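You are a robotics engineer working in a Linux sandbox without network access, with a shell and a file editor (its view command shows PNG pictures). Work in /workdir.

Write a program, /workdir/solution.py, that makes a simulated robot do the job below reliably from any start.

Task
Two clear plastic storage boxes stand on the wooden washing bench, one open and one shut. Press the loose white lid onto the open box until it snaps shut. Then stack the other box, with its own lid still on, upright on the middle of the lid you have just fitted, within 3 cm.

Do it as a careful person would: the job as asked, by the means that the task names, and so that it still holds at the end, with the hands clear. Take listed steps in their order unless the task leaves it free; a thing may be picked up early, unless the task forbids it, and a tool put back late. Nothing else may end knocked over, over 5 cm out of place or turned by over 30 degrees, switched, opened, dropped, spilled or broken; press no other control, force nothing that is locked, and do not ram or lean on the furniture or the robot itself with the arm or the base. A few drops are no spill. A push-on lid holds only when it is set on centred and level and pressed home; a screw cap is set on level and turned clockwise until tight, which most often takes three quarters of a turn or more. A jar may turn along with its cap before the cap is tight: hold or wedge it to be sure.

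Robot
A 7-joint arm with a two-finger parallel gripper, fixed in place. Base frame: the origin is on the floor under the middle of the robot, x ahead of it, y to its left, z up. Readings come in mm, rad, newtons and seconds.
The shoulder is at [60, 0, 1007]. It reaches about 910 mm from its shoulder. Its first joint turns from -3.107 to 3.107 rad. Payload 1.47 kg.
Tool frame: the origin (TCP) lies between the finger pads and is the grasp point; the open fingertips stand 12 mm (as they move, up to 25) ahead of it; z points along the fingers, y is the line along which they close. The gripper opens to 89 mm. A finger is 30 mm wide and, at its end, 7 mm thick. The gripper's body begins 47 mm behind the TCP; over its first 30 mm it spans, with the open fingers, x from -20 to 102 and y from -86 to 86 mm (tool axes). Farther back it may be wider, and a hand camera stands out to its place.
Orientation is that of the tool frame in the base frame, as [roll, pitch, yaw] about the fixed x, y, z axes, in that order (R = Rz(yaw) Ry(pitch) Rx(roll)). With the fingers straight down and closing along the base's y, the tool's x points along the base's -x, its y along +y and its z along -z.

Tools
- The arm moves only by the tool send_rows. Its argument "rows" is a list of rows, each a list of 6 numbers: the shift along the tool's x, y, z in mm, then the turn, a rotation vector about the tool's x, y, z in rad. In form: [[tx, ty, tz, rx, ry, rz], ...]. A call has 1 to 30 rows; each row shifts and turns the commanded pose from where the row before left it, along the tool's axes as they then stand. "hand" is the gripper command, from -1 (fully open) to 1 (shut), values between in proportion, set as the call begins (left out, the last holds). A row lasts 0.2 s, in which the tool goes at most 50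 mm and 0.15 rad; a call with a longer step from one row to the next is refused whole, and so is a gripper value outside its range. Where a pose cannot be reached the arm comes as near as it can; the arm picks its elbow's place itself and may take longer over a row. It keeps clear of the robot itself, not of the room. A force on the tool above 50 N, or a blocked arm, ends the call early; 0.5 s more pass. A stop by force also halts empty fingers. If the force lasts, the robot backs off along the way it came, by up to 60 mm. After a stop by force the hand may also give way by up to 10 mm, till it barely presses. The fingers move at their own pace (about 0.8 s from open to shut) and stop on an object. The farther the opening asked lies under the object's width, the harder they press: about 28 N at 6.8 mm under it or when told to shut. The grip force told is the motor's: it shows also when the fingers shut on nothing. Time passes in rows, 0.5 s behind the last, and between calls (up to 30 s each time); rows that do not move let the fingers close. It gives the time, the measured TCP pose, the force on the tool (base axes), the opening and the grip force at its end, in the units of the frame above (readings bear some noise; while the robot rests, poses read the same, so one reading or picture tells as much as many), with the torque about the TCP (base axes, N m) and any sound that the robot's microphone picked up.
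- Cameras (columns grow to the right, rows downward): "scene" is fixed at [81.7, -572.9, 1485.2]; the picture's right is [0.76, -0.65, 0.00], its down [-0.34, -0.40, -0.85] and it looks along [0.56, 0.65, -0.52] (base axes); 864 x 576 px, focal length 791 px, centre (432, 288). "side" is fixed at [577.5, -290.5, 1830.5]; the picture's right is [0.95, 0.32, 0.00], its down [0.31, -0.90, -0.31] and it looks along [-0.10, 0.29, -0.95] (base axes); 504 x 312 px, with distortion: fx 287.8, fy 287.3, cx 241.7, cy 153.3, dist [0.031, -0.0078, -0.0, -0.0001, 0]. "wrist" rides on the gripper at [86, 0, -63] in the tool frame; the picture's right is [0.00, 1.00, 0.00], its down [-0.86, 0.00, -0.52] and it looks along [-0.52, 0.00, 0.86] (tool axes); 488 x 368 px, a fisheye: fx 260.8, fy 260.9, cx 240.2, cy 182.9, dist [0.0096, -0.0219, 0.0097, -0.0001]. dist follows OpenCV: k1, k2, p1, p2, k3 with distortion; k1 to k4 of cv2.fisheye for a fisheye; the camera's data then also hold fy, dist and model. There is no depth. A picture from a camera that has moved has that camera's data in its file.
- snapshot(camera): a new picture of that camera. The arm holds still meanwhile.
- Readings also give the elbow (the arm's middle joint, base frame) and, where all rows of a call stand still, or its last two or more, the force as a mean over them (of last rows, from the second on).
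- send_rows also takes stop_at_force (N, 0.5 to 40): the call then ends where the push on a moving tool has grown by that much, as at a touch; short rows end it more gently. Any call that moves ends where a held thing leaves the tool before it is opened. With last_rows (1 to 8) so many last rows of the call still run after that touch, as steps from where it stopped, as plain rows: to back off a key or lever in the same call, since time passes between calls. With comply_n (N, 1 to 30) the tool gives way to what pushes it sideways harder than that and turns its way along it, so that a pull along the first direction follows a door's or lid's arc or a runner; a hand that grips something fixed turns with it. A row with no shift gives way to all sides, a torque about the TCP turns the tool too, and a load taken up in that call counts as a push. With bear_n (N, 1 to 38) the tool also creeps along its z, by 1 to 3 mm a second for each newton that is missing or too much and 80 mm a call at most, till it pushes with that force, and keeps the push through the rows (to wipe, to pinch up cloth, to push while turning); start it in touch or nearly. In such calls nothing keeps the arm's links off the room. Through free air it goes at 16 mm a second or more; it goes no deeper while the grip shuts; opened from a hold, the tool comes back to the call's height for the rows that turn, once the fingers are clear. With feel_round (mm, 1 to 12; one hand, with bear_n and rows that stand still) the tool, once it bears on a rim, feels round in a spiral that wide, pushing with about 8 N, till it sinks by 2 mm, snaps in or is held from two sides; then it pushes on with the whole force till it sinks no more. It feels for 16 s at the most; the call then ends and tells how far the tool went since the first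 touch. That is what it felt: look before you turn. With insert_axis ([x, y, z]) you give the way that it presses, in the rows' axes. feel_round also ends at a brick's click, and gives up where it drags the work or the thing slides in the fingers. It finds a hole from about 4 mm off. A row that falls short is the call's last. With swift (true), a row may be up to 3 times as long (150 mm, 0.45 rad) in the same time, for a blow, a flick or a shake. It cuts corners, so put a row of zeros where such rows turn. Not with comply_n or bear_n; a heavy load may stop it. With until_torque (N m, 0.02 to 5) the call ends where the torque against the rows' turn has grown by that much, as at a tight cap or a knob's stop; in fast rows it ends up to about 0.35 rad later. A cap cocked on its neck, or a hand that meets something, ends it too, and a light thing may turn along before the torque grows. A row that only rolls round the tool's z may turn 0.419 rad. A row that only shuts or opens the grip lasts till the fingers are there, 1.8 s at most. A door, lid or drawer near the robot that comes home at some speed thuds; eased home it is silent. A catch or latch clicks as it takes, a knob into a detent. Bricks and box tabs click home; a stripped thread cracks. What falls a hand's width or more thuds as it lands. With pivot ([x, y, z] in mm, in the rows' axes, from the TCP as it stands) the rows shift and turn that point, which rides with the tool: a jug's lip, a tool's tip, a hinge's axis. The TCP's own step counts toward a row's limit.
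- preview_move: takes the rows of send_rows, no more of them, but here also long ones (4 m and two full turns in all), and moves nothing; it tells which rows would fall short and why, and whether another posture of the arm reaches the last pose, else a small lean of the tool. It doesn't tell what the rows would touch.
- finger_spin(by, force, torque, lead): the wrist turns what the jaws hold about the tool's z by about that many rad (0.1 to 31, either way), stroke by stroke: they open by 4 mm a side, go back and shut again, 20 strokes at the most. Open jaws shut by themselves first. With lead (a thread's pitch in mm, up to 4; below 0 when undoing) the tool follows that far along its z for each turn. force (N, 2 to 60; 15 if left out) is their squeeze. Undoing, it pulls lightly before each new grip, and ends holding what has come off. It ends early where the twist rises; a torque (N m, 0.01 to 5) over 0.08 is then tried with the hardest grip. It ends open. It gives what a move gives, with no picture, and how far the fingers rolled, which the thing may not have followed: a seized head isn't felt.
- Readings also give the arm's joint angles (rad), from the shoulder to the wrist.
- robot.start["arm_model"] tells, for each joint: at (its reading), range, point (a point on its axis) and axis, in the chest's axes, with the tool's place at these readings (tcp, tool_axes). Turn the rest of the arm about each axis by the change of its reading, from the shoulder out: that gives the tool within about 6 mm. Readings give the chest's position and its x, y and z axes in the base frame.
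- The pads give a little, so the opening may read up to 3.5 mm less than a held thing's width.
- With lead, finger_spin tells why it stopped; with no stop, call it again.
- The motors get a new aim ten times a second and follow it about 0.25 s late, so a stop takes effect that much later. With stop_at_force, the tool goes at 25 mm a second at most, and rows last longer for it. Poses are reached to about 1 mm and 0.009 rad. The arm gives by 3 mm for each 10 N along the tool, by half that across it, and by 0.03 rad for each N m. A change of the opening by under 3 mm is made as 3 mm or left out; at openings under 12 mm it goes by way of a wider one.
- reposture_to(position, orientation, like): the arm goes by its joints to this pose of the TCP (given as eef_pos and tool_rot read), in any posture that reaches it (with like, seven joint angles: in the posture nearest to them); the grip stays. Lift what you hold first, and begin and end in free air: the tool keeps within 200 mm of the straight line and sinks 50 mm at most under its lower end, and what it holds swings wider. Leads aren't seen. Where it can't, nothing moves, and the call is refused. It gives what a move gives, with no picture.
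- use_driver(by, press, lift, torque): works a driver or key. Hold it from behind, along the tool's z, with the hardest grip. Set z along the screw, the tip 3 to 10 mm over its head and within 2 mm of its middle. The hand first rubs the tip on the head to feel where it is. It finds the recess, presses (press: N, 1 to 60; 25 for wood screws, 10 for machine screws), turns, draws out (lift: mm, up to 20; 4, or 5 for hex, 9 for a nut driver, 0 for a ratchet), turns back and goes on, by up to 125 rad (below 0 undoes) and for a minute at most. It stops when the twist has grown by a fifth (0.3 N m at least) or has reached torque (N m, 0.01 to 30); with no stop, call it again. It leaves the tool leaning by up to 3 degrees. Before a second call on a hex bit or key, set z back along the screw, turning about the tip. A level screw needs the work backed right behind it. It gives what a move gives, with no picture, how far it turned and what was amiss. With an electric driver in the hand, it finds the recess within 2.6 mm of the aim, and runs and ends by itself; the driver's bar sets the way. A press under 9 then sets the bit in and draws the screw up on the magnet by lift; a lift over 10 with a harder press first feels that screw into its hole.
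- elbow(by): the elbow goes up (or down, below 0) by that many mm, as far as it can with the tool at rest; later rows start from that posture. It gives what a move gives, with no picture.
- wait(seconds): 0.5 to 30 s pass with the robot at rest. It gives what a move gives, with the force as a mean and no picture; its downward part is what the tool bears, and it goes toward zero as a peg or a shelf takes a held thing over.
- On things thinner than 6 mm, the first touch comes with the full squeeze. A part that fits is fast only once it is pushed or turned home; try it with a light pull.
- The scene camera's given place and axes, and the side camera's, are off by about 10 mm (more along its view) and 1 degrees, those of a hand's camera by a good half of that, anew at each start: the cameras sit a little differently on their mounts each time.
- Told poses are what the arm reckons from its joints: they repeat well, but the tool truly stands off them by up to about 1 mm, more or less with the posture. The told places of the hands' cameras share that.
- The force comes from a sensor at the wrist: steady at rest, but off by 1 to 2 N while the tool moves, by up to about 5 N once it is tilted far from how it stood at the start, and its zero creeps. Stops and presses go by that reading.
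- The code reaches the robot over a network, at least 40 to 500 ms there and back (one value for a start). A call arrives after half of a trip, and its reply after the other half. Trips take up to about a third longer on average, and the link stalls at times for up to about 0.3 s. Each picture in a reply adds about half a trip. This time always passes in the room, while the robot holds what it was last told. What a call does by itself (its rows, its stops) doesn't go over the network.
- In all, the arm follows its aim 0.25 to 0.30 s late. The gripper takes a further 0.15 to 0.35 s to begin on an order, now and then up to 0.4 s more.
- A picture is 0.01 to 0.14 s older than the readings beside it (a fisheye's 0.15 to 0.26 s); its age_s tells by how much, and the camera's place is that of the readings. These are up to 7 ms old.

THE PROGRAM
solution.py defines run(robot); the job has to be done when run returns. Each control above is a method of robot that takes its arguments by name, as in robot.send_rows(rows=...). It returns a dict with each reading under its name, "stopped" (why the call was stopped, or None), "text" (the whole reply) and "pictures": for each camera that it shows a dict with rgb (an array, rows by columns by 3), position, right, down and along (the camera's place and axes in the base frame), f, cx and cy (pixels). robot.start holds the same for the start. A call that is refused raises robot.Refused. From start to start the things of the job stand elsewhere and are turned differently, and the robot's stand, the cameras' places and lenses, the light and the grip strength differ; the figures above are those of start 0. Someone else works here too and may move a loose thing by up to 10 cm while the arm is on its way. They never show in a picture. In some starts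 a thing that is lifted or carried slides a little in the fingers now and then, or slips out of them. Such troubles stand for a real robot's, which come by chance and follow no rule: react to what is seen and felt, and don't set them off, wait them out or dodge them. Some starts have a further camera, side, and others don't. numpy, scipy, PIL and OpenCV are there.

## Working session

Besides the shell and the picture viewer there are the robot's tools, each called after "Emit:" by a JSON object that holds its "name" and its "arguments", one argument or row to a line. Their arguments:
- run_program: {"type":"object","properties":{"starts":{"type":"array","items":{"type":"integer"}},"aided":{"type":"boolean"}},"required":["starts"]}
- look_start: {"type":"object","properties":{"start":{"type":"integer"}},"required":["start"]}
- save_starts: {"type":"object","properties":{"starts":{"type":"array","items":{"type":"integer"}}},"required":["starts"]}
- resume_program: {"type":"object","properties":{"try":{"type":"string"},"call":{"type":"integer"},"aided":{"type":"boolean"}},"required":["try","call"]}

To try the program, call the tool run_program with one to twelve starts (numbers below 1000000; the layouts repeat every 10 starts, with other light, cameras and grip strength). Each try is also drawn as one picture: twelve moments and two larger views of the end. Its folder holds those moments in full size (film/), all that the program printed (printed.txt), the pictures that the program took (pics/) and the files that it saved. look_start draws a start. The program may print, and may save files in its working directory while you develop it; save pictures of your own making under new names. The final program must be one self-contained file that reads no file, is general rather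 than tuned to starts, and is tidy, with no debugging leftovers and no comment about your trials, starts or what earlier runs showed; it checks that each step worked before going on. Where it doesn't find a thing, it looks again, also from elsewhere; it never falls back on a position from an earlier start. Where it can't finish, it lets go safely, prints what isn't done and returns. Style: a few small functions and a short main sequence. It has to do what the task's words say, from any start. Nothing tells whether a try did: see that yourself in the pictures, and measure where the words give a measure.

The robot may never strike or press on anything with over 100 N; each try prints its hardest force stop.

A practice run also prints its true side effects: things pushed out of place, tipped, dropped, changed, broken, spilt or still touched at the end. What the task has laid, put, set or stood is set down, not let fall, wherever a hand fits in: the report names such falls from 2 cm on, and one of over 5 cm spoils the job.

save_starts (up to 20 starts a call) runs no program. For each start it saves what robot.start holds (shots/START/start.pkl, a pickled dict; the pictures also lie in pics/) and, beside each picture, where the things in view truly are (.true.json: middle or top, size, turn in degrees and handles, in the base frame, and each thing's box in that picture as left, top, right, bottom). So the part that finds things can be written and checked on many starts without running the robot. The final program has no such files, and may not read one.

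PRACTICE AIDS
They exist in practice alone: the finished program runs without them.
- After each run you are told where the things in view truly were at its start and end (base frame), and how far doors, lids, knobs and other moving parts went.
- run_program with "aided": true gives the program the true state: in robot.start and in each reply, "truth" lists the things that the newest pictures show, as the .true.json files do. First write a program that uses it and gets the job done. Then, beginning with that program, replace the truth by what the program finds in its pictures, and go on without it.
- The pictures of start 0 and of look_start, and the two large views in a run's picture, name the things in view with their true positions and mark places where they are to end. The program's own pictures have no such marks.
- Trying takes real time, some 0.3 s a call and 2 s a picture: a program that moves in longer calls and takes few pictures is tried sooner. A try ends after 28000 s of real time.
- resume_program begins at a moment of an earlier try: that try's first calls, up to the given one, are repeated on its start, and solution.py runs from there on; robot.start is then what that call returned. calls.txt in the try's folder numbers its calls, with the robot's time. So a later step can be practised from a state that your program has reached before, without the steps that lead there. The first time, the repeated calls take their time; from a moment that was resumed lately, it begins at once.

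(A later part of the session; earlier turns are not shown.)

View /workdir/dev/m_scene.png

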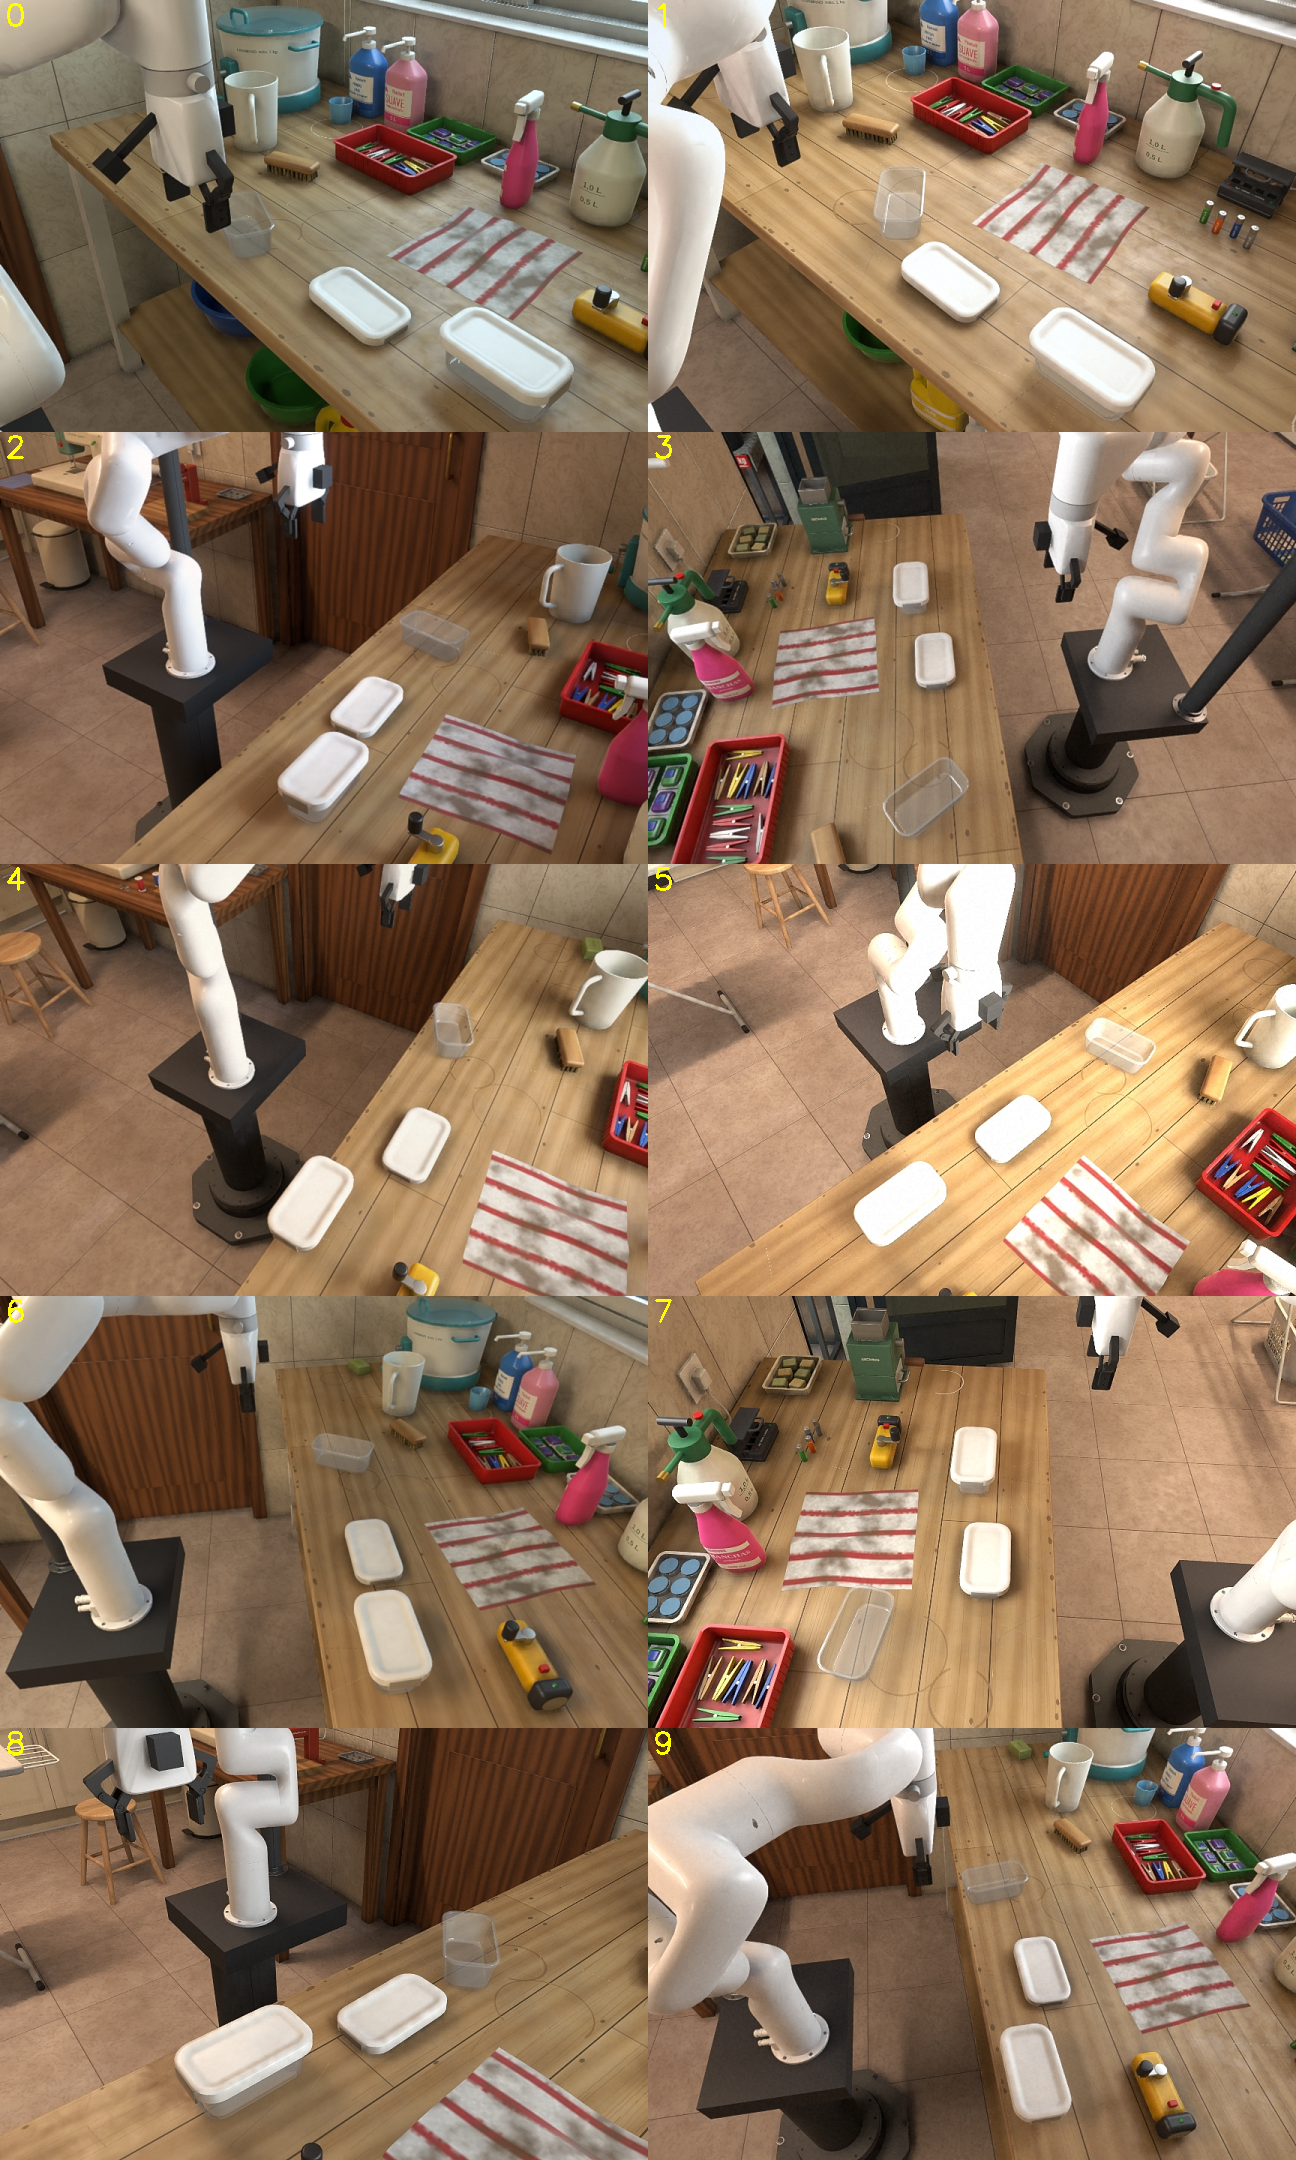

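View /workdir/dev/c0.png

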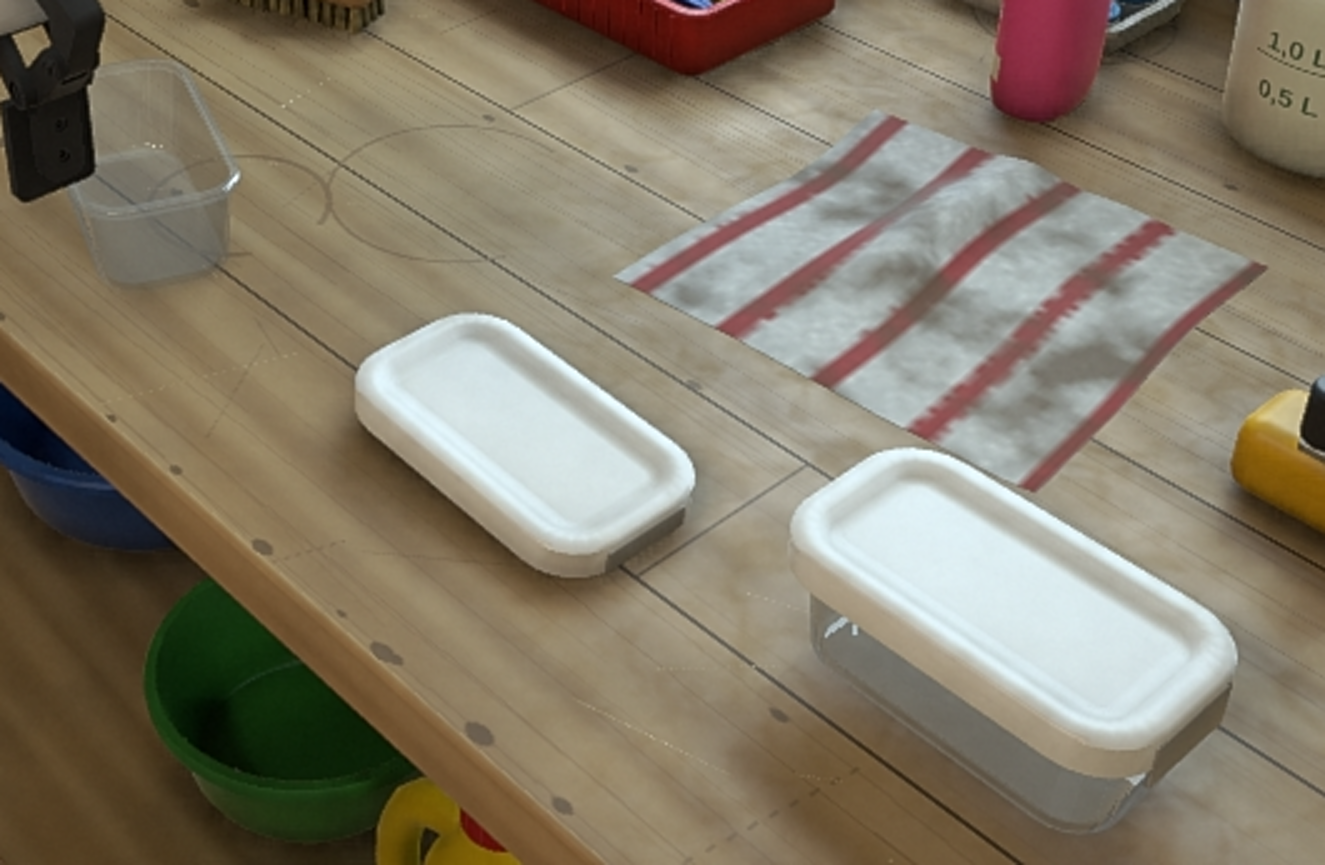

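View /workdir/dev/m_side.png

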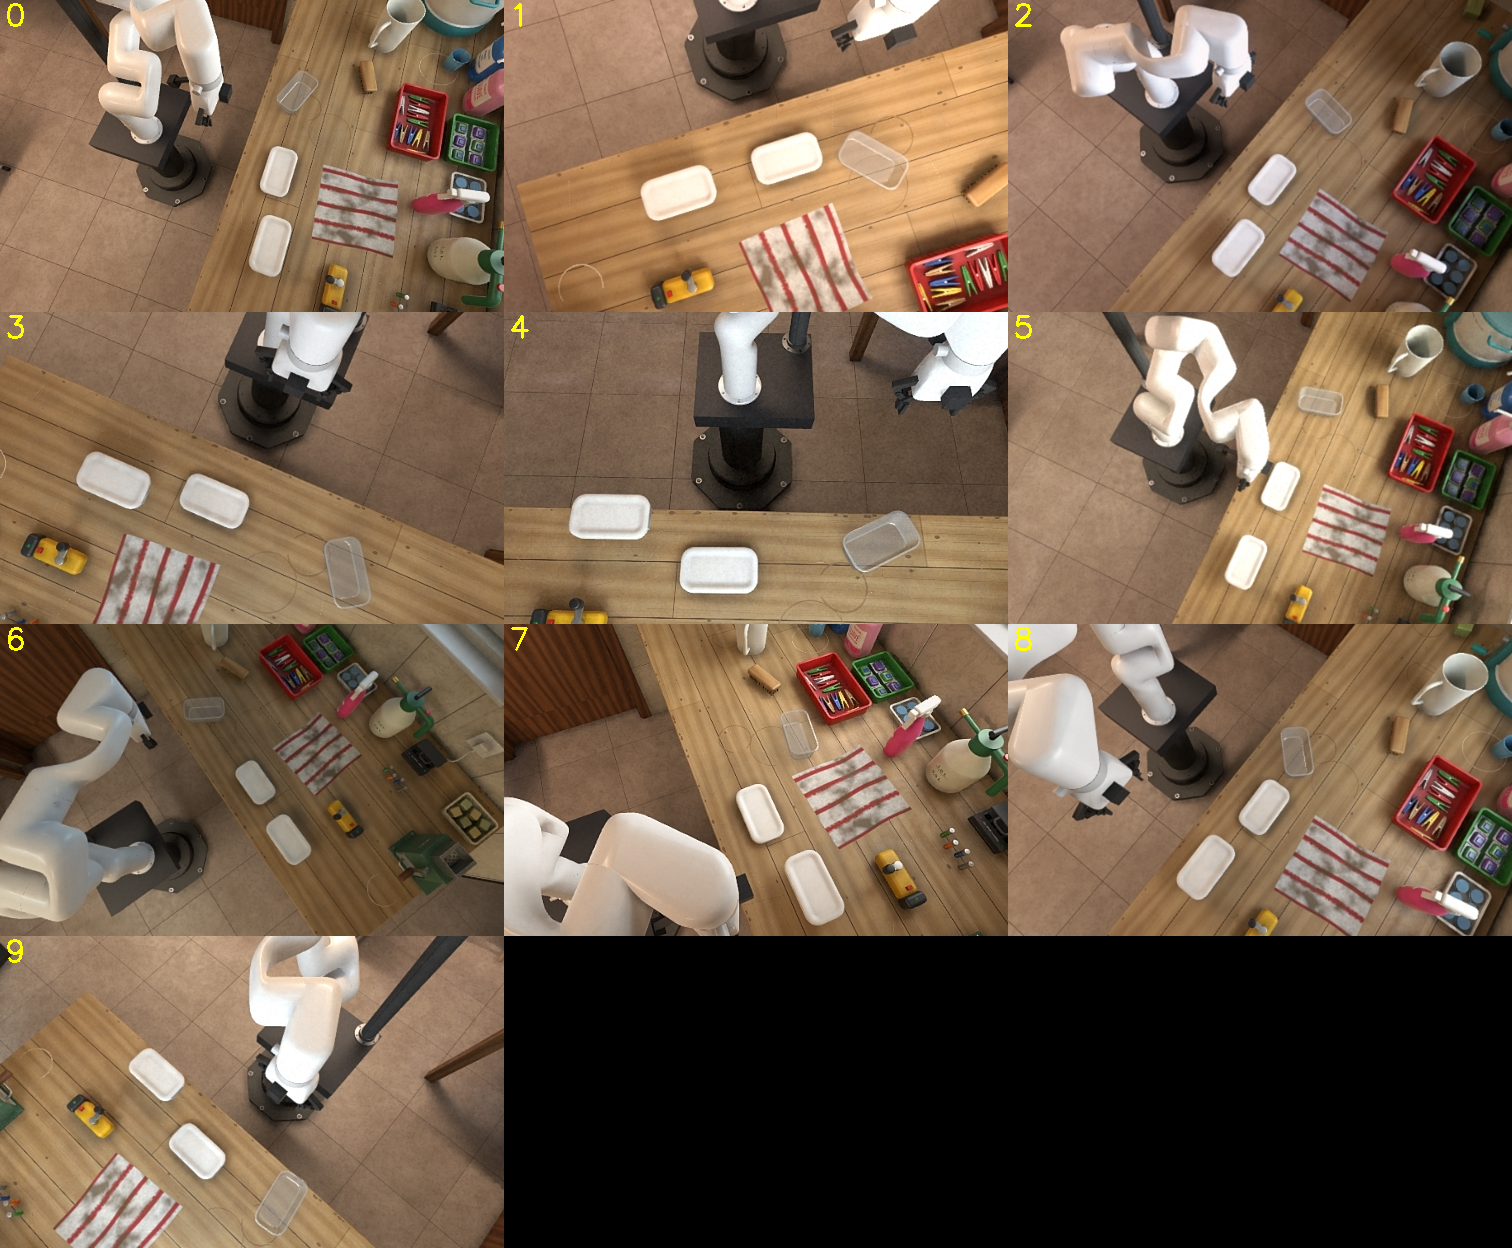

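```bash
cd /workdir; cat > dev/lib.py <<'E'
import numpy as np, cv2, pickle
from scipy.spatial.transform import Rotation as Rot
np.set_printoptions(precision=2, suppress=True, linewidth=150)

def rz(a): return Rot.from_euler('z', a).as_matrix()
def ry(a): return Rot.from_euler('y', a).as_matrix()
def rx(a): return Rot.from_euler('x', a).as_matrix()
DOWN = np.diag([-1.0, 1.0, -1.0])
rad = np.radians

class Arm:
    def __init__(s, robot):
        s.r = robot; s.last = robot.start; s.truth = {}
        s.sync(); s.note(robot.start)
    def note(s, o):
        s.last = o
        return o
    def sync(s):
        s.p = np.array(s.last['eef_pos'], float); s.R = Rot.from_euler('xyz', s.last['tool_rot']).as_matrix()
    def rows(s, p, R, step=40, turn=0.12):
        rv = Rot.from_matrix(s.R.T @ R).as_rotvec()
        n = int(max(1, np.ceil(np.linalg.norm(p - s.p) / step), np.ceil(np.linalg.norm(rv) / turn)))
        out = []; Rk = s.R
        for k in range(n):
            out.append([*(Rk.T @ (p - s.p) / n), *(rv / n)])
            Rk = Rk @ Rot.from_rotvec(rv / n).as_matrix()
        return [[float(v) for v in r] for r in out]
    def go(s, p, R=None, step=40, turn=0.12, **kw):
        p = np.array(p, float); R = s.R if R is None else R
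        rows = s.rows(p, R, step, turn)
        for k in range(0, len(rows), 30):
            o = s.note(s.r.send_rows(rows=rows[k:k + 30], **kw))
            if o['stopped']: break
        s.sync()
        return o
    def hand(s, h):
        o = s.note(s.r.send_rows(rows=[[0] * 6], hand=h)); return o
    def say(s, tag=''):
        o = s.last
        print(tag, 't', o['t'], 'p', np.array(o['eef_pos']), 'r', np.array(o['tool_rot']), 'F', np.array(o['force']), 'M', np.array(o['moment']), 'gap', o['finger_gap'], 'g', o['grip_force'], 'stop', o['stopped'], [l for l in o['text'].split('\n') if 'sound' in l.lower() or 'hear' in l.lower()])
    def look_from(s, eye, target, up_hint):
        """tool pose that puts the wrist camera at eye, looking at target; up_hint: direction of the picture's up"""
        eye = np.array(eye, float); a = np.array(target, float) - eye; a /= np.linalg.norm(a)
        d = -np.array(up_hint, float); d -= a * (a @ d); d /= np.linalg.norm(d)
        C = np.column_stack([np.cross(d, a), d, a])
        Ct = np.column_stack([[0, 1, 0], [-0.8549, 0, -0.5188], [-0.5188, 0, 0.8549]])
        R = C @ Ct.T
        R = Rot.from_matrix(R).as_matrix()
        return eye - R @ np.array([86, 0, -63.0]), R
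E
cat > dev/e1.py <<'E'
def run(robot):
    a = Arm(robot)
    print(robot.start.keys()); print(robot.start['truth'])
    o=a.go([500,-30,1050],DOWN); print(o['text']); print(o.keys(), list(o['pictures']))
    print(o.get('truth'))
    # above lid
    o=a.go([610,-30,930],DOWN); a.say()
    robot.snapshot(camera='wrist')
    o=a.go([610,-30,990],rz(rad(90))@DOWN); a.say()
    o=a.go([610,-60,910],rz(rad(90))@DOWN); a.say()
    robot.snapshot(camera='wrist')
    o=a.go([610,-60,1000],rz(rad(90))@DOWN); a.say()
    o=a.go([560,-30,1000],DOWN); a.say()
    # near-horizontal look at the lid and at the shut box
    R=ry(rad(-80))@DOWN
    o=a.go([500,-30,1000],R); a.say()
    o=a.go([500,-30,900],R); a.say()
    robot.snapshot(camera='wrist')
    o=a.go([520,-270,900],R); a.say()
    robot.snapshot(camera='wrist')
    o=a.go([480,264,900],R); a.say()
    o=robot.snapshot(camera='wrist'); print(o['text']); print(o.keys())
E
cat dev/lib.py dev/e1.py > solution.py
```

```text
(no output)
```

Emit:
{"name": "run_program", "arguments": {
  "starts": [0],
  "aided": true
}}

```text
start 0: the program ran to its end; ended at 29 s after 15 calls; force stops 0; side effects: none; picture: runs/002_start0/film.png
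truly, at the start (base frame, mm): food box middle [588.0, 264.0, 880.0], turned -111.0 degrees; food box middle [649.0, -270.0, 880.0], turned -90.0 degrees; lid middle [610.0, -30.0, 863.0], turned -90.0 degrees; lid middle [649.0, -270.0, 909.0], turned -90.0 degrees
truly, at the end (base frame, mm): food box middle [588.0, 264.0, 880.0], turned -111.0 degrees; food box middle [649.0, -270.0, 880.0], turned -90.0 degrees; lid middle [610.0, -30.0, 863.0], turned -90.0 degrees; scrubbing brush middle [820.0, 420.0, 869.0], turned -70.0 degrees
truly, parts that move: torch crank turns from 0 (shut) to 360 (open) degrees: 0 at the start, 0 to 0 on the way, 0 at the end; torch switch slides from 0 (shut) to 8 (open) mm: 0 at the start, 0 to 0 on the way, 0 at the end; stain spray trigger turns from 0 (shut) to 18 (open) degrees: -0 at the start, -0 to -0 on the way, -0 at the end
gles: [-1.799, -0.899, 1.161, 1.878, 0.805, 1.682, 2.419]
elbow: [155.9, 200.0, 1206.1]
joints allow a turn about the tool's z of: [0.873, -5.934]
chest position: [0.1, -0.0, 1007.2]
chest axes: [[1.0, 0.0, 0.0], [0.0, 1.0, 0.0001], [0.0, -0.0001, 1.0]]
dict_keys(['stopped', 'text', 't', 'eef_pos', 'tool_rot', 'force', 'moment', 'finger_gap', 'grip_force', 'joint angles', 'elbow', "joints allow a turn about the tool's z of", 'chest position', 'chest axes', 'truth', 'pictures']) []
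[{'name': 'food box', 'centre': [588.0, 264.0, 880.0], 'size': [162.0, 90.0, 61.0], 'yaw': -111.0, 'tilt': 0, 'foot_top_z': [850.0, 911.0]}, {'name': 'food box', 'centre': [649.0, -270.0, 880.0], 'size': [162.0, 90.0, 61.0], 'yaw': -90.0, 'tilt': 0, 'foot_top_z': [850.0, 911.0]}, {'name': 'lid', 'centre': [610.0, -30.0, 863.0], 'size': [170.0, 98.0, 17.0], 'yaw': -90.0, 'tilt': 3, 'foot_top_z': [850.0, 877.0]}, {'name': 'lid', 'centre': [649.0, -270.0, 909.0], 'size': [170.0, 98.0, 17.0], 'yaw': -90.0, 'tilt': 0, 'foot_top_z': [901.0, 918.0]}, {'name': 'linen napkin', 'centre': [890.0, -70.0, 851.0], 'corners': [[1028.0, -183.0, 851.0], [1003.0, 67.0, 851.0], [751.0, 46.0, 851.0], [775.0, -209.0, 851.0]], 'top_z': 865.0, 'own_corners': [[751.0, 46.0, 851.0], [775.0, -209.0, 851.0], [1028.0, -183.0, 851.0], [1003.0, 67.0, 851.0]], 'lies_open': 0.98}]
 t 3.1 p [611.7 -29.2 929.8] r [-3.14 -0.   -3.14] F [0.  0.2 0.1] M [-0.04  0.    0.  ] gap 88.8 g 0.0 stop None []
 t 6.9 p [608.9 -30.  990.8] r [-3.13  0.   -1.56] F [-0.1  0.1  0.1] M [-0.01 -0.02  0.  ] gap 88.8 g 0.1 stop None []
 t 8.1 p [609.7 -59.8 909.6] r [ 3.13  0.   -1.57] F [-0.2  0.   0.1] M [-0.01 -0.03  0.01] gap 88.8 g 0.1 stop None []
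 t 9.9 p [ 609.8  -60.6 1000.4] r [-3.14  0.   -1.57] F [ 0.  -0.2  0. ] M [0.01 0.   0.  ] gap 88.8 g 0.1 stop None []
 t 13.4 p [ 559.9  -29.6 1000.5] r [-3.14  0.01  3.13] F [-0.2 -0.3  0.1] M [ 0.04 -0.04  0.  ] gap 88.8 g 0.0 stop None []
 t 16.8 p [500.1 -30.2 999.8] r [-3.14  1.39 -3.13] F [ 0.1 -0.1 -0.5] M [ 0.   -0.07  0.01] gap 88.8 g 0.1 stop None []
 t 18.2 p [500.3 -30.1 900.3] r [3.12 1.4  3.12] F [ 0.1 -0.1 -0.7] M [ 0.01 -0.09  0.02] gap 88.8 g 0.0 stop None []
 t 21.3 p [ 520.3 -269.3  900.4] r [-3.11  1.39 -3.11] F [ 0.2 -0.1 -0.4] M [-0.01 -0.05  0.01] gap 88.8 g 0.0 stop None []
 t 28.5 p [480.4 262.4 901.4] r [-3.13  1.4  -3.13] F [ 0.1  0.  -0.5] M [ 0.   -0.08  0.  ] gap 88.8 g 0.0 stop None []
taken
dict_keys(['stopped', 'text', 'taken', 'truth', 'pictures'])
```

```bash
cd /workdir; ls runs/002_start0 runs/002_start0/*/; cat runs/002_start0/calls.txt | cut -c1-200; cat > dev/tile.py <<'E'
import sys,cv2,numpy as np
out,sc,cols=sys.argv[1],float(sys.argv[2]),int(sys.argv[3])
ims=[cv2.imread(f) for f in sys.argv[4:]]
h,w=ims[0].shape[:2]
ims=[cv2.resize(i,(int(w*sc),int(h*sc)),interpolation=cv2.INTER_CUBIC if sc>1 else cv2.INTER_AREA) for i in ims]
while len(ims)%cols: ims.append(ims[0]*0)
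cv2.imwrite(out,np.vstack([np.hstack(ims[k:k+cols]) for k in range(0,len(ims),cols)]))
E
python3 dev/tile.py dev/t.png 1.7 2 runs/002_start0/pics/0{0[1-9],1?}*wrist.png
```

```text
runs/002_start0:
calls.txt
film
film.png
pics
printed.txt
solution.py

runs/002_start0/film/:
00_0s.png
01_0s.png
02_7s.png
03_7s.png
04_13s.png
05_13s.png
06_18s.png
07_18s.png
08_28s.png
09_28s.png
10_29s.png
11_29s.png

runs/002_start0/pics/:
000_scene.json
000_scene.png
000_side.json
000_side.png
000_wrist.json
000_wrist.png
003_wrist.json
003_wrist.png
007_wrist.json
007_wrist.png
013_wrist.json
013_wrist.png
016_wrist.json
016_wrist.png
019_wrist.json
019_wrist.png
1 1.4 s send_rows
2 3.1 s send_rows
3 3.3 s snapshot
4 6.9 s send_rows
5 8.1 s send_rows
6 8.3 s snapshot
7 9.9 s send_rows
8 13.4 s send_rows
9 16.8 s send_rows
10 18.2 s send_rows
11 18.4 s snapshot
12 21.3 s send_rows
13 21.5 s snapshot
14 28.5 s send_rows
15 28.6 s snapshot
```

View /workdir/dev/t.png

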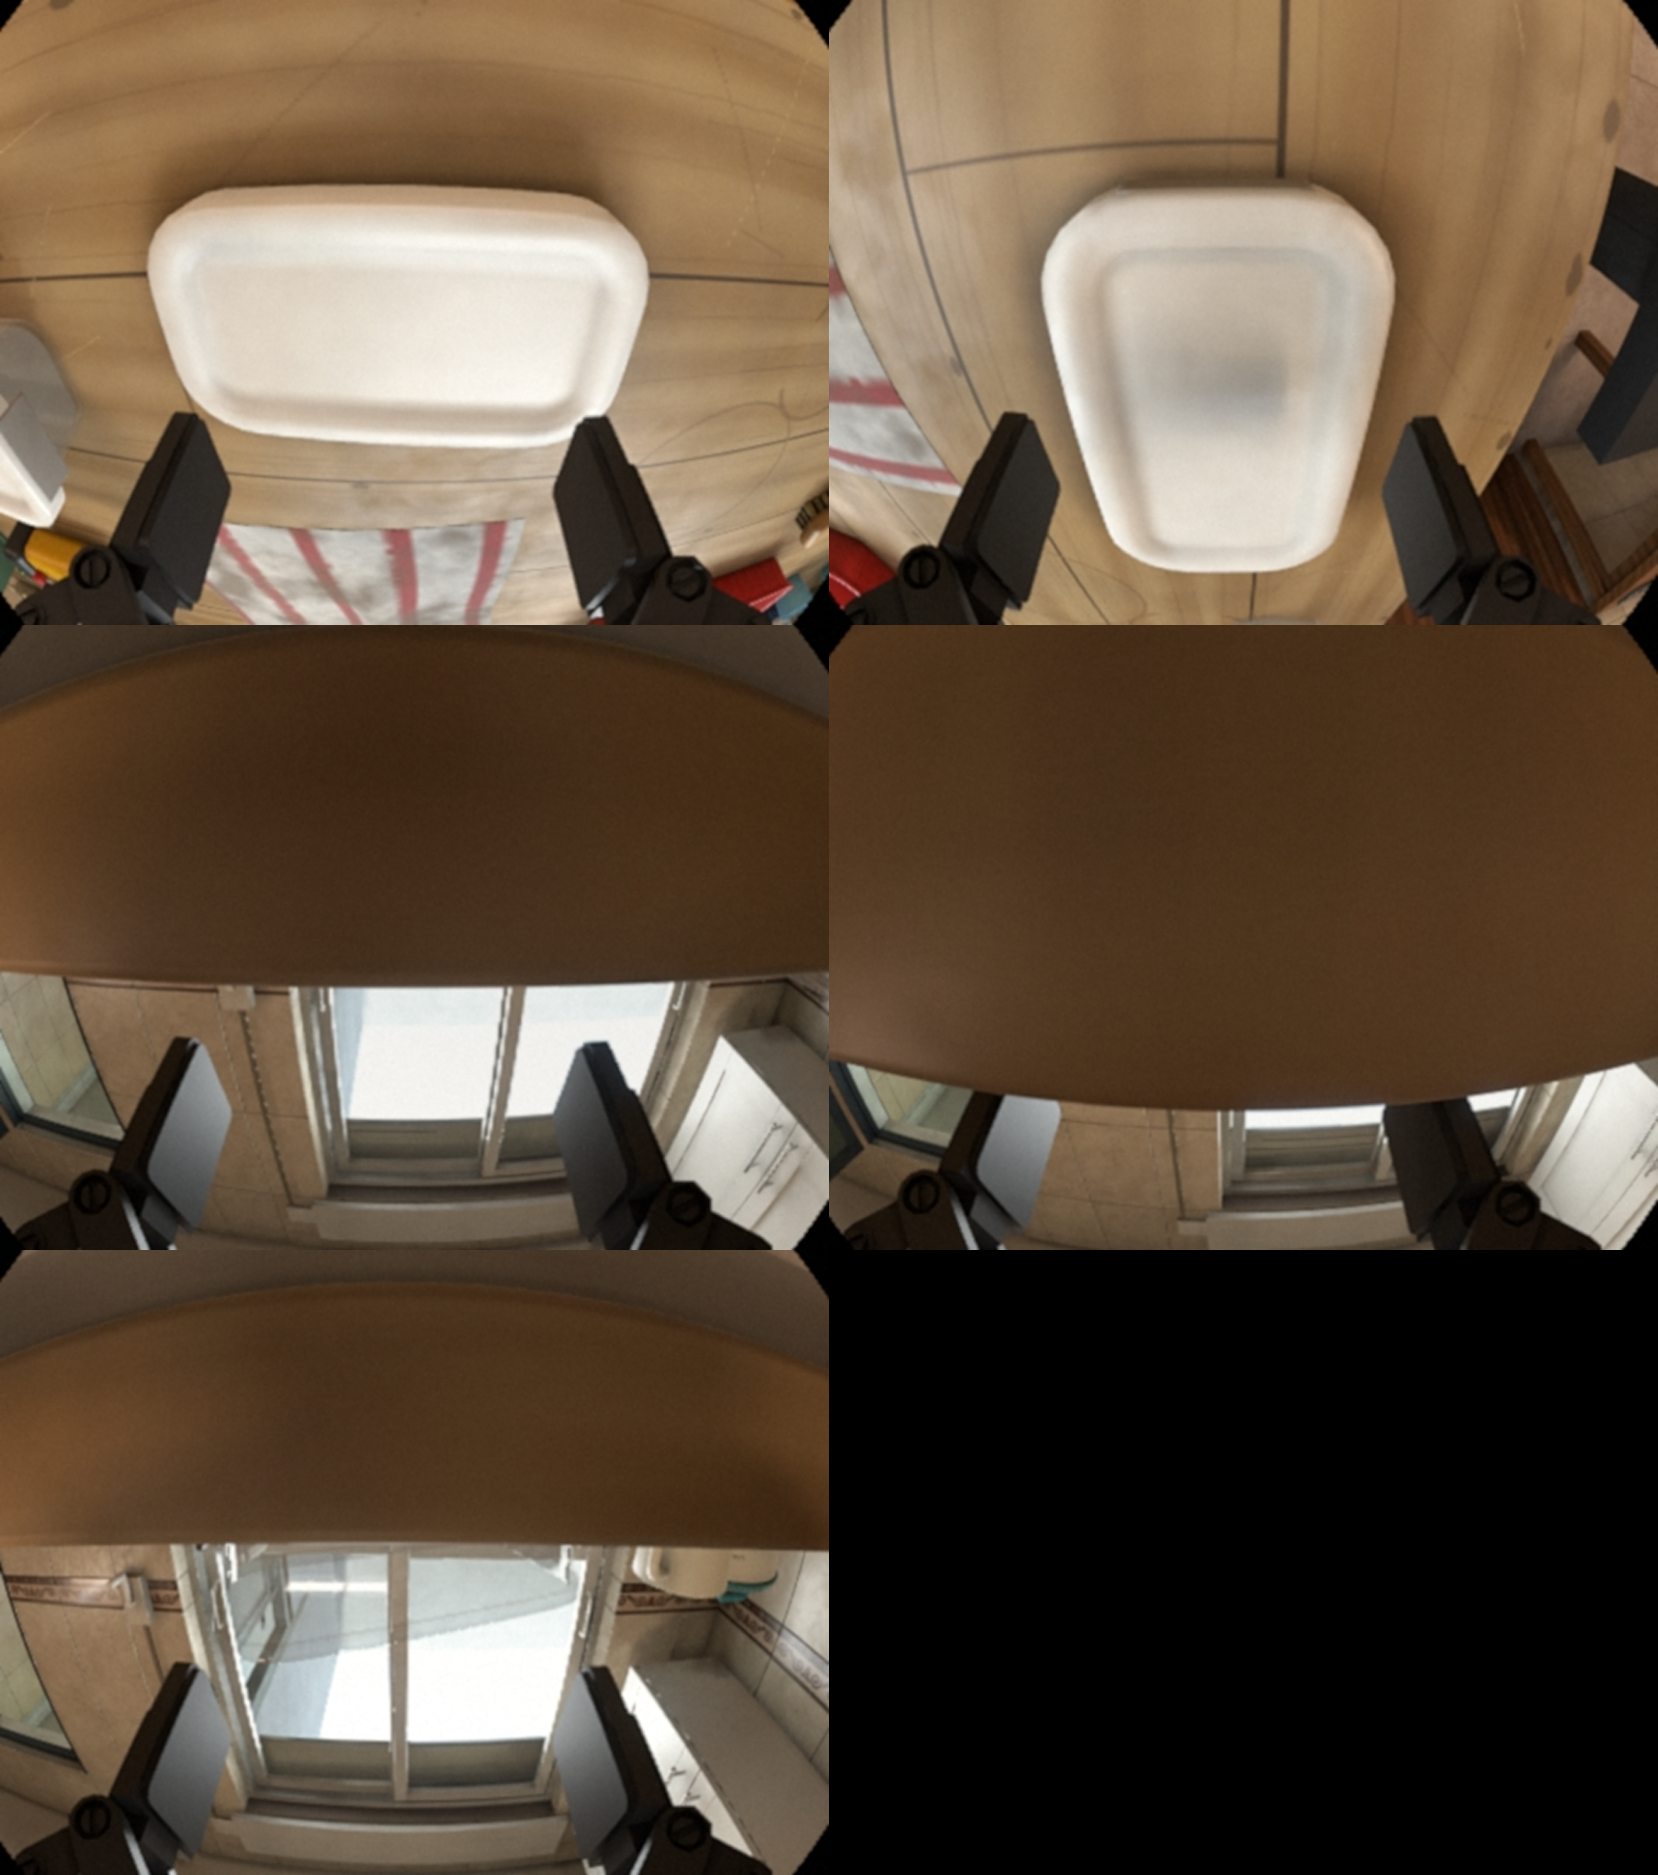

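```bash
cd /workdir; cat > dev/e1.py <<'E'
def run(robot):
    a = Arm(robot)
    for (x,y,z) in ((470,-30,885),(470,-270,895),(440,264,895)):
        p,R=a.look_from([x,y,z+60],[x+200,y,z+60],[0,0,-1]); a.go(p+[0,0,40],R)
        p,R=a.look_from([x,y,z],[x+200,y,z],[0,0,-1]); a.go(p,R); a.say()
        robot.wait(seconds=0.5)
        robot.snapshot(camera='wrist')
        a.go(p+[0,0,100],R)
    a.go([560,0,1020],DOWN)
    R=rz(rad(90))@DOWN
    a.go([520,-150,960],R,hand=1)
    def probe(x,y,z0):
        a.go([x,y,z0],R)
        a.go([x,y,z0-60],R,step=2,stop_at_force=1.5); a.say(f'probe {x} {y}')
        a.go([x,y,z0],R)
    probe(520,-150,900)
    a.go([520,-150,960],R)
    a.go([649,-270,960],R)
    for dx in (0,-20,-24,-28,-32,-36,-42,-48,-52):
        probe(649+dx,-270,950)
    a.go([610,-30,950],R)
    probe(610,-30,910)
    print(robot.snapshot(camera='scene')['truth'])
E
cat dev/lib.py dev/e1.py > solution.py
```

```text
(no output)
```

Emit:
{"name": "run_program", "arguments": {
  "starts": [0],
  "aided": true
}}

```text
start 0: the program ran to its end; ended at 78 s after 54 calls; force stops 0; side effects: none; picture: runs/003_start0/film.png
truly, at the start (base frame, mm): food box middle [588.0, 264.0, 880.0], turned -111.0 degrees; food box middle [649.0, -270.0, 880.0], turned -90.0 degrees; lid middle [610.0, -30.0, 863.0], turned -90.0 degrees; lid middle [649.0, -270.0, 909.0], turned -90.0 degrees
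truly, at the end (base frame, mm): food box middle [588.0, 264.0, 880.0], turned -111.0 degrees; food box middle [649.0, -270.0, 880.0], turned -90.0 degrees; lid middle [610.0, -31.0, 863.0], turned -90.0 degrees; lid middle [649.0, -270.0, 909.0], turned -90.0 degrees; linen napkin middle [890.0, -70.0, 851.0], its own corners [[751.0, 46.0, 851.0], [775.0, -209.0, 851.0], [1028.0, -183.0, 851.0], [1003.0, 67.0, 851.0]], 98% lying open; torch crank middle [849.0, -305.0, 915.0], turned to 0.0 degrees (shut 0.0, open 360.0); dynamo torch middle [869.0, -333.0, 875.0], turned -90.0 degrees; torch switch middle [869.0, -361.0, 898.0], slid to 0.0 (shut 0.0, open 8.0)
truly, parts that move: torch crank turns from 0 (shut) to 360 (open) degrees: 0 at the start, 0 to 0 on the way, 0 at the end; torch switch slides from 0 (shut) to 8 (open) mm: 0 at the start, 0 to 0 on the way, 0 at the end; soap flaker crank turns from 0 (shut) to 360 (open) degrees: 0 at the start, 0 to 0 on the way, 0 at the end; peg jaw turns from 0 (shut) to 20 (open) degrees: -0 at the start, -0 to -0 on the way, -0 at the end; flake drawer slides from 0 (shut) to 80 (open) mm: 0 at the start, 0 to 0 on the way, 0 at the end
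.9 p [ 607.1 -270.1  942.2] r [-3.14 -0.   -1.57] F [-0.2 -0.2  0.3] M [0.05 0.   0.01] gap 0.0 g 23.1 stop stopped in row 6: the force on the tool changed by as much as was asked; the commanded pose now lies on the row's line, as far along as the tool got []
probe 601 -270 t 64.8 p [ 600.7 -269.8  942.1] r [-3.14 -0.   -1.57] F [-0.4 -0.1  0.5] M [ 0.05 -0.01  0.01] gap 0.0 g 22.3 stop stopped in row 7: the force on the tool changed by as much as was asked; the commanded pose now lies on the row's line, as far along as the tool got []
probe 597 -270 t 68.4 p [ 597.2 -269.7  942.2] r [ 3.14  0.   -1.58] F [-0.4  0.1  0.5] M [ 0.04 -0.02  0.01] gap 0.0 g 22.7 stop stopped in row 6: the force on the tool changed by as much as was asked; the commanded pose now lies on the row's line, as far along as the tool got []
probe 610 -30 t 77.1 p [610.5 -29.9 893.4] r [ 3.14  0.   -1.58] F [-0.1 -0.2  0.6] M [ 0.01 -0.03  0.  ] gap 0.0 g 22.2 stop stopped in row 11: the force on the tool changed by as much as was asked; the commanded pose now lies on the row's line, as far along as the tool got []
[{'name': 'food box', 'centre': [588.0, 264.0, 880.0], 'size': [162.0, 90.0, 61.0], 'yaw': -111.0, 'tilt': 0, 'foot_top_z': [850.0, 911.0]}, {'name': 'food box', 'centre': [649.0, -270.0, 880.0], 'size': [162.0, 90.0, 61.0], 'yaw': -90.0, 'tilt': 0, 'foot_top_z': [850.0, 911.0]}, {'name': 'lid', 'centre': [610.0, -31.0, 863.0], 'size': [170.0, 98.0, 17.0], 'yaw': -90.0, 'tilt': 3, 'foot_top_z': [850.0, 877.0]}, {'name': 'lid', 'centre': [649.0, -270.0, 909.0], 'size': [170.0, 98.0, 17.0], 'yaw': -90.0, 'tilt': 0, 'foot_top_z': [901.0, 918.0]}, {'name': 'linen napkin', 'centre': [890.0, -70.0, 851.0], 'corners': [[1028.0, -183.0, 851.0], [1003.0, 67.0, 851.0], [751.0, 46.0, 851.0], [775.0,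 -209.0, 851.0]], 'top_z': 865.0, 'own_corners': [[751.0, 46.0, 851.0], [775.0, -209.0, 851.0], [1028.0, -183.0, 851.0], [1003.0, 67.0, 851.0]], 'lies_open': 0.98}, {'name': 'torch crank', 'centre': [849.0, -305.0, 915.0], 'handles': [[834.0, -305.0, 926.0]], 'moves': 'turns', 'axis': [0.0, 0.0, -1.0], 'pivot': [869.0, -305.0, 892.0], 'now': 0.0, 'shut_open': [0.0, 360.0]}, {'name': 'dynamo torch', 'centre': [869.0, -333.0, 875.0], 'size': [145.0, 56.0, 50.0], 'yaw': -90.0, 'tilt': 0, 'foot_top_z': [850.0, 900.0]}, {'name': 'torch switch', 'centre': [869.0, -361.0, 898.0], 'handles': [[869.0, -361.0, 900.0]], 'moves': 'slides', 'axis': [0.0, -1.0, 0.0], 'now': 0.0, 'shut_open': [0.0, 8.0]}]
```

```bash
cd /workdir; grep probe runs/003_start0/printed.txt | cut -c1-130; ls runs/003_start0/pics/*png; python3 dev/tile.py dev/t.png 1.7 2 $(ls runs/003_start0/pics/*wrist.png | tail -n 3)
```

```text
probe 520 -150 t 30.6 p [ 520.3 -149.7  874.5] r [ 3.14 -0.   -1.57] F [-0.1 -0.3  0.2] M [ 0.03 -0.01  0.01] gap 0.0 g 23.0 stop 
probe 649 -270 t 37.7 p [ 649.2 -269.3  938.3] r [-3.14 -0.01 -1.57] F [-0.4  0.1  0.6] M [ 0.   -0.03  0.01] gap 0.0 g 22.3 stop 
probe 629 -270 t 42.0 p [ 629.  -270.6  938.2] r [ 3.14  0.   -1.57] F [-0.3  0.   0.4] M [ 0.   -0.02  0.  ] gap 0.0 g 21.9 stop 
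probe 625 -270 t 46.0 p [ 625.  -269.8  938.5] r [-3.14  0.01 -1.57] F [0.3 0.2 0.5] M [0.02 0.01 0.01] gap 0.0 g 22.7 stop stoppe
probe 621 -270 t 50.1 p [ 621.8 -271.1  938.3] r [-3.14 -0.   -1.57] F [-0.3 -0.1  0.5] M [0.03 0.01 0.01] gap 0.0 g 22.0 stop sto
probe 617 -270 t 53.8 p [ 616.6 -268.9  941.9] r [ 3.14  0.   -1.57] F [ 0.  -0.1  0.3] M [ 0.02 -0.01  0.01] gap 0.0 g 23.1 stop 
probe 613 -270 t 57.3 p [ 613.2 -269.2  942.3] r [ 3.14  0.   -1.57] F [-0.1  0.3  0.6] M [0.01 0.04 0.  ] gap 0.0 g 22.9 stop sto
probe 607 -270 t 60.9 p [ 607.1 -270.1  942.2] r [-3.14 -0.   -1.57] F [-0.2 -0.2  0.3] M [0.05 0.   0.01] gap 0.0 g 23.1 stop sto
probe 601 -270 t 64.8 p [ 600.7 -269.8  942.1] r [-3.14 -0.   -1.57] F [-0.4 -0.1  0.5] M [ 0.05 -0.01  0.01] gap 0.0 g 22.3 stop 
probe 597 -270 t 68.4 p [ 597.2 -269.7  942.2] r [ 3.14  0.   -1.58] F [-0.4  0.1  0.5] M [ 0.04 -0.02  0.01] gap 0.0 g 22.7 stop 
probe 610 -30 t 77.1 p [610.5 -29.9 893.4] r [ 3.14  0.   -1.58] F [-0.1 -0.2  0.6] M [ 0.01 -0.03  0.  ] gap 0.0 g 22.2 stop stop
runs/003_start0/pics/000_scene.png
runs/003_start0/pics/000_side.png
runs/003_start0/pics/000_wrist.png
runs/003_start0/pics/004_wrist.png
runs/003_start0/pics/011_wrist.png
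runs/003_start0/pics/017_wrist.png
runs/003_start0/pics/067_scene.png
```

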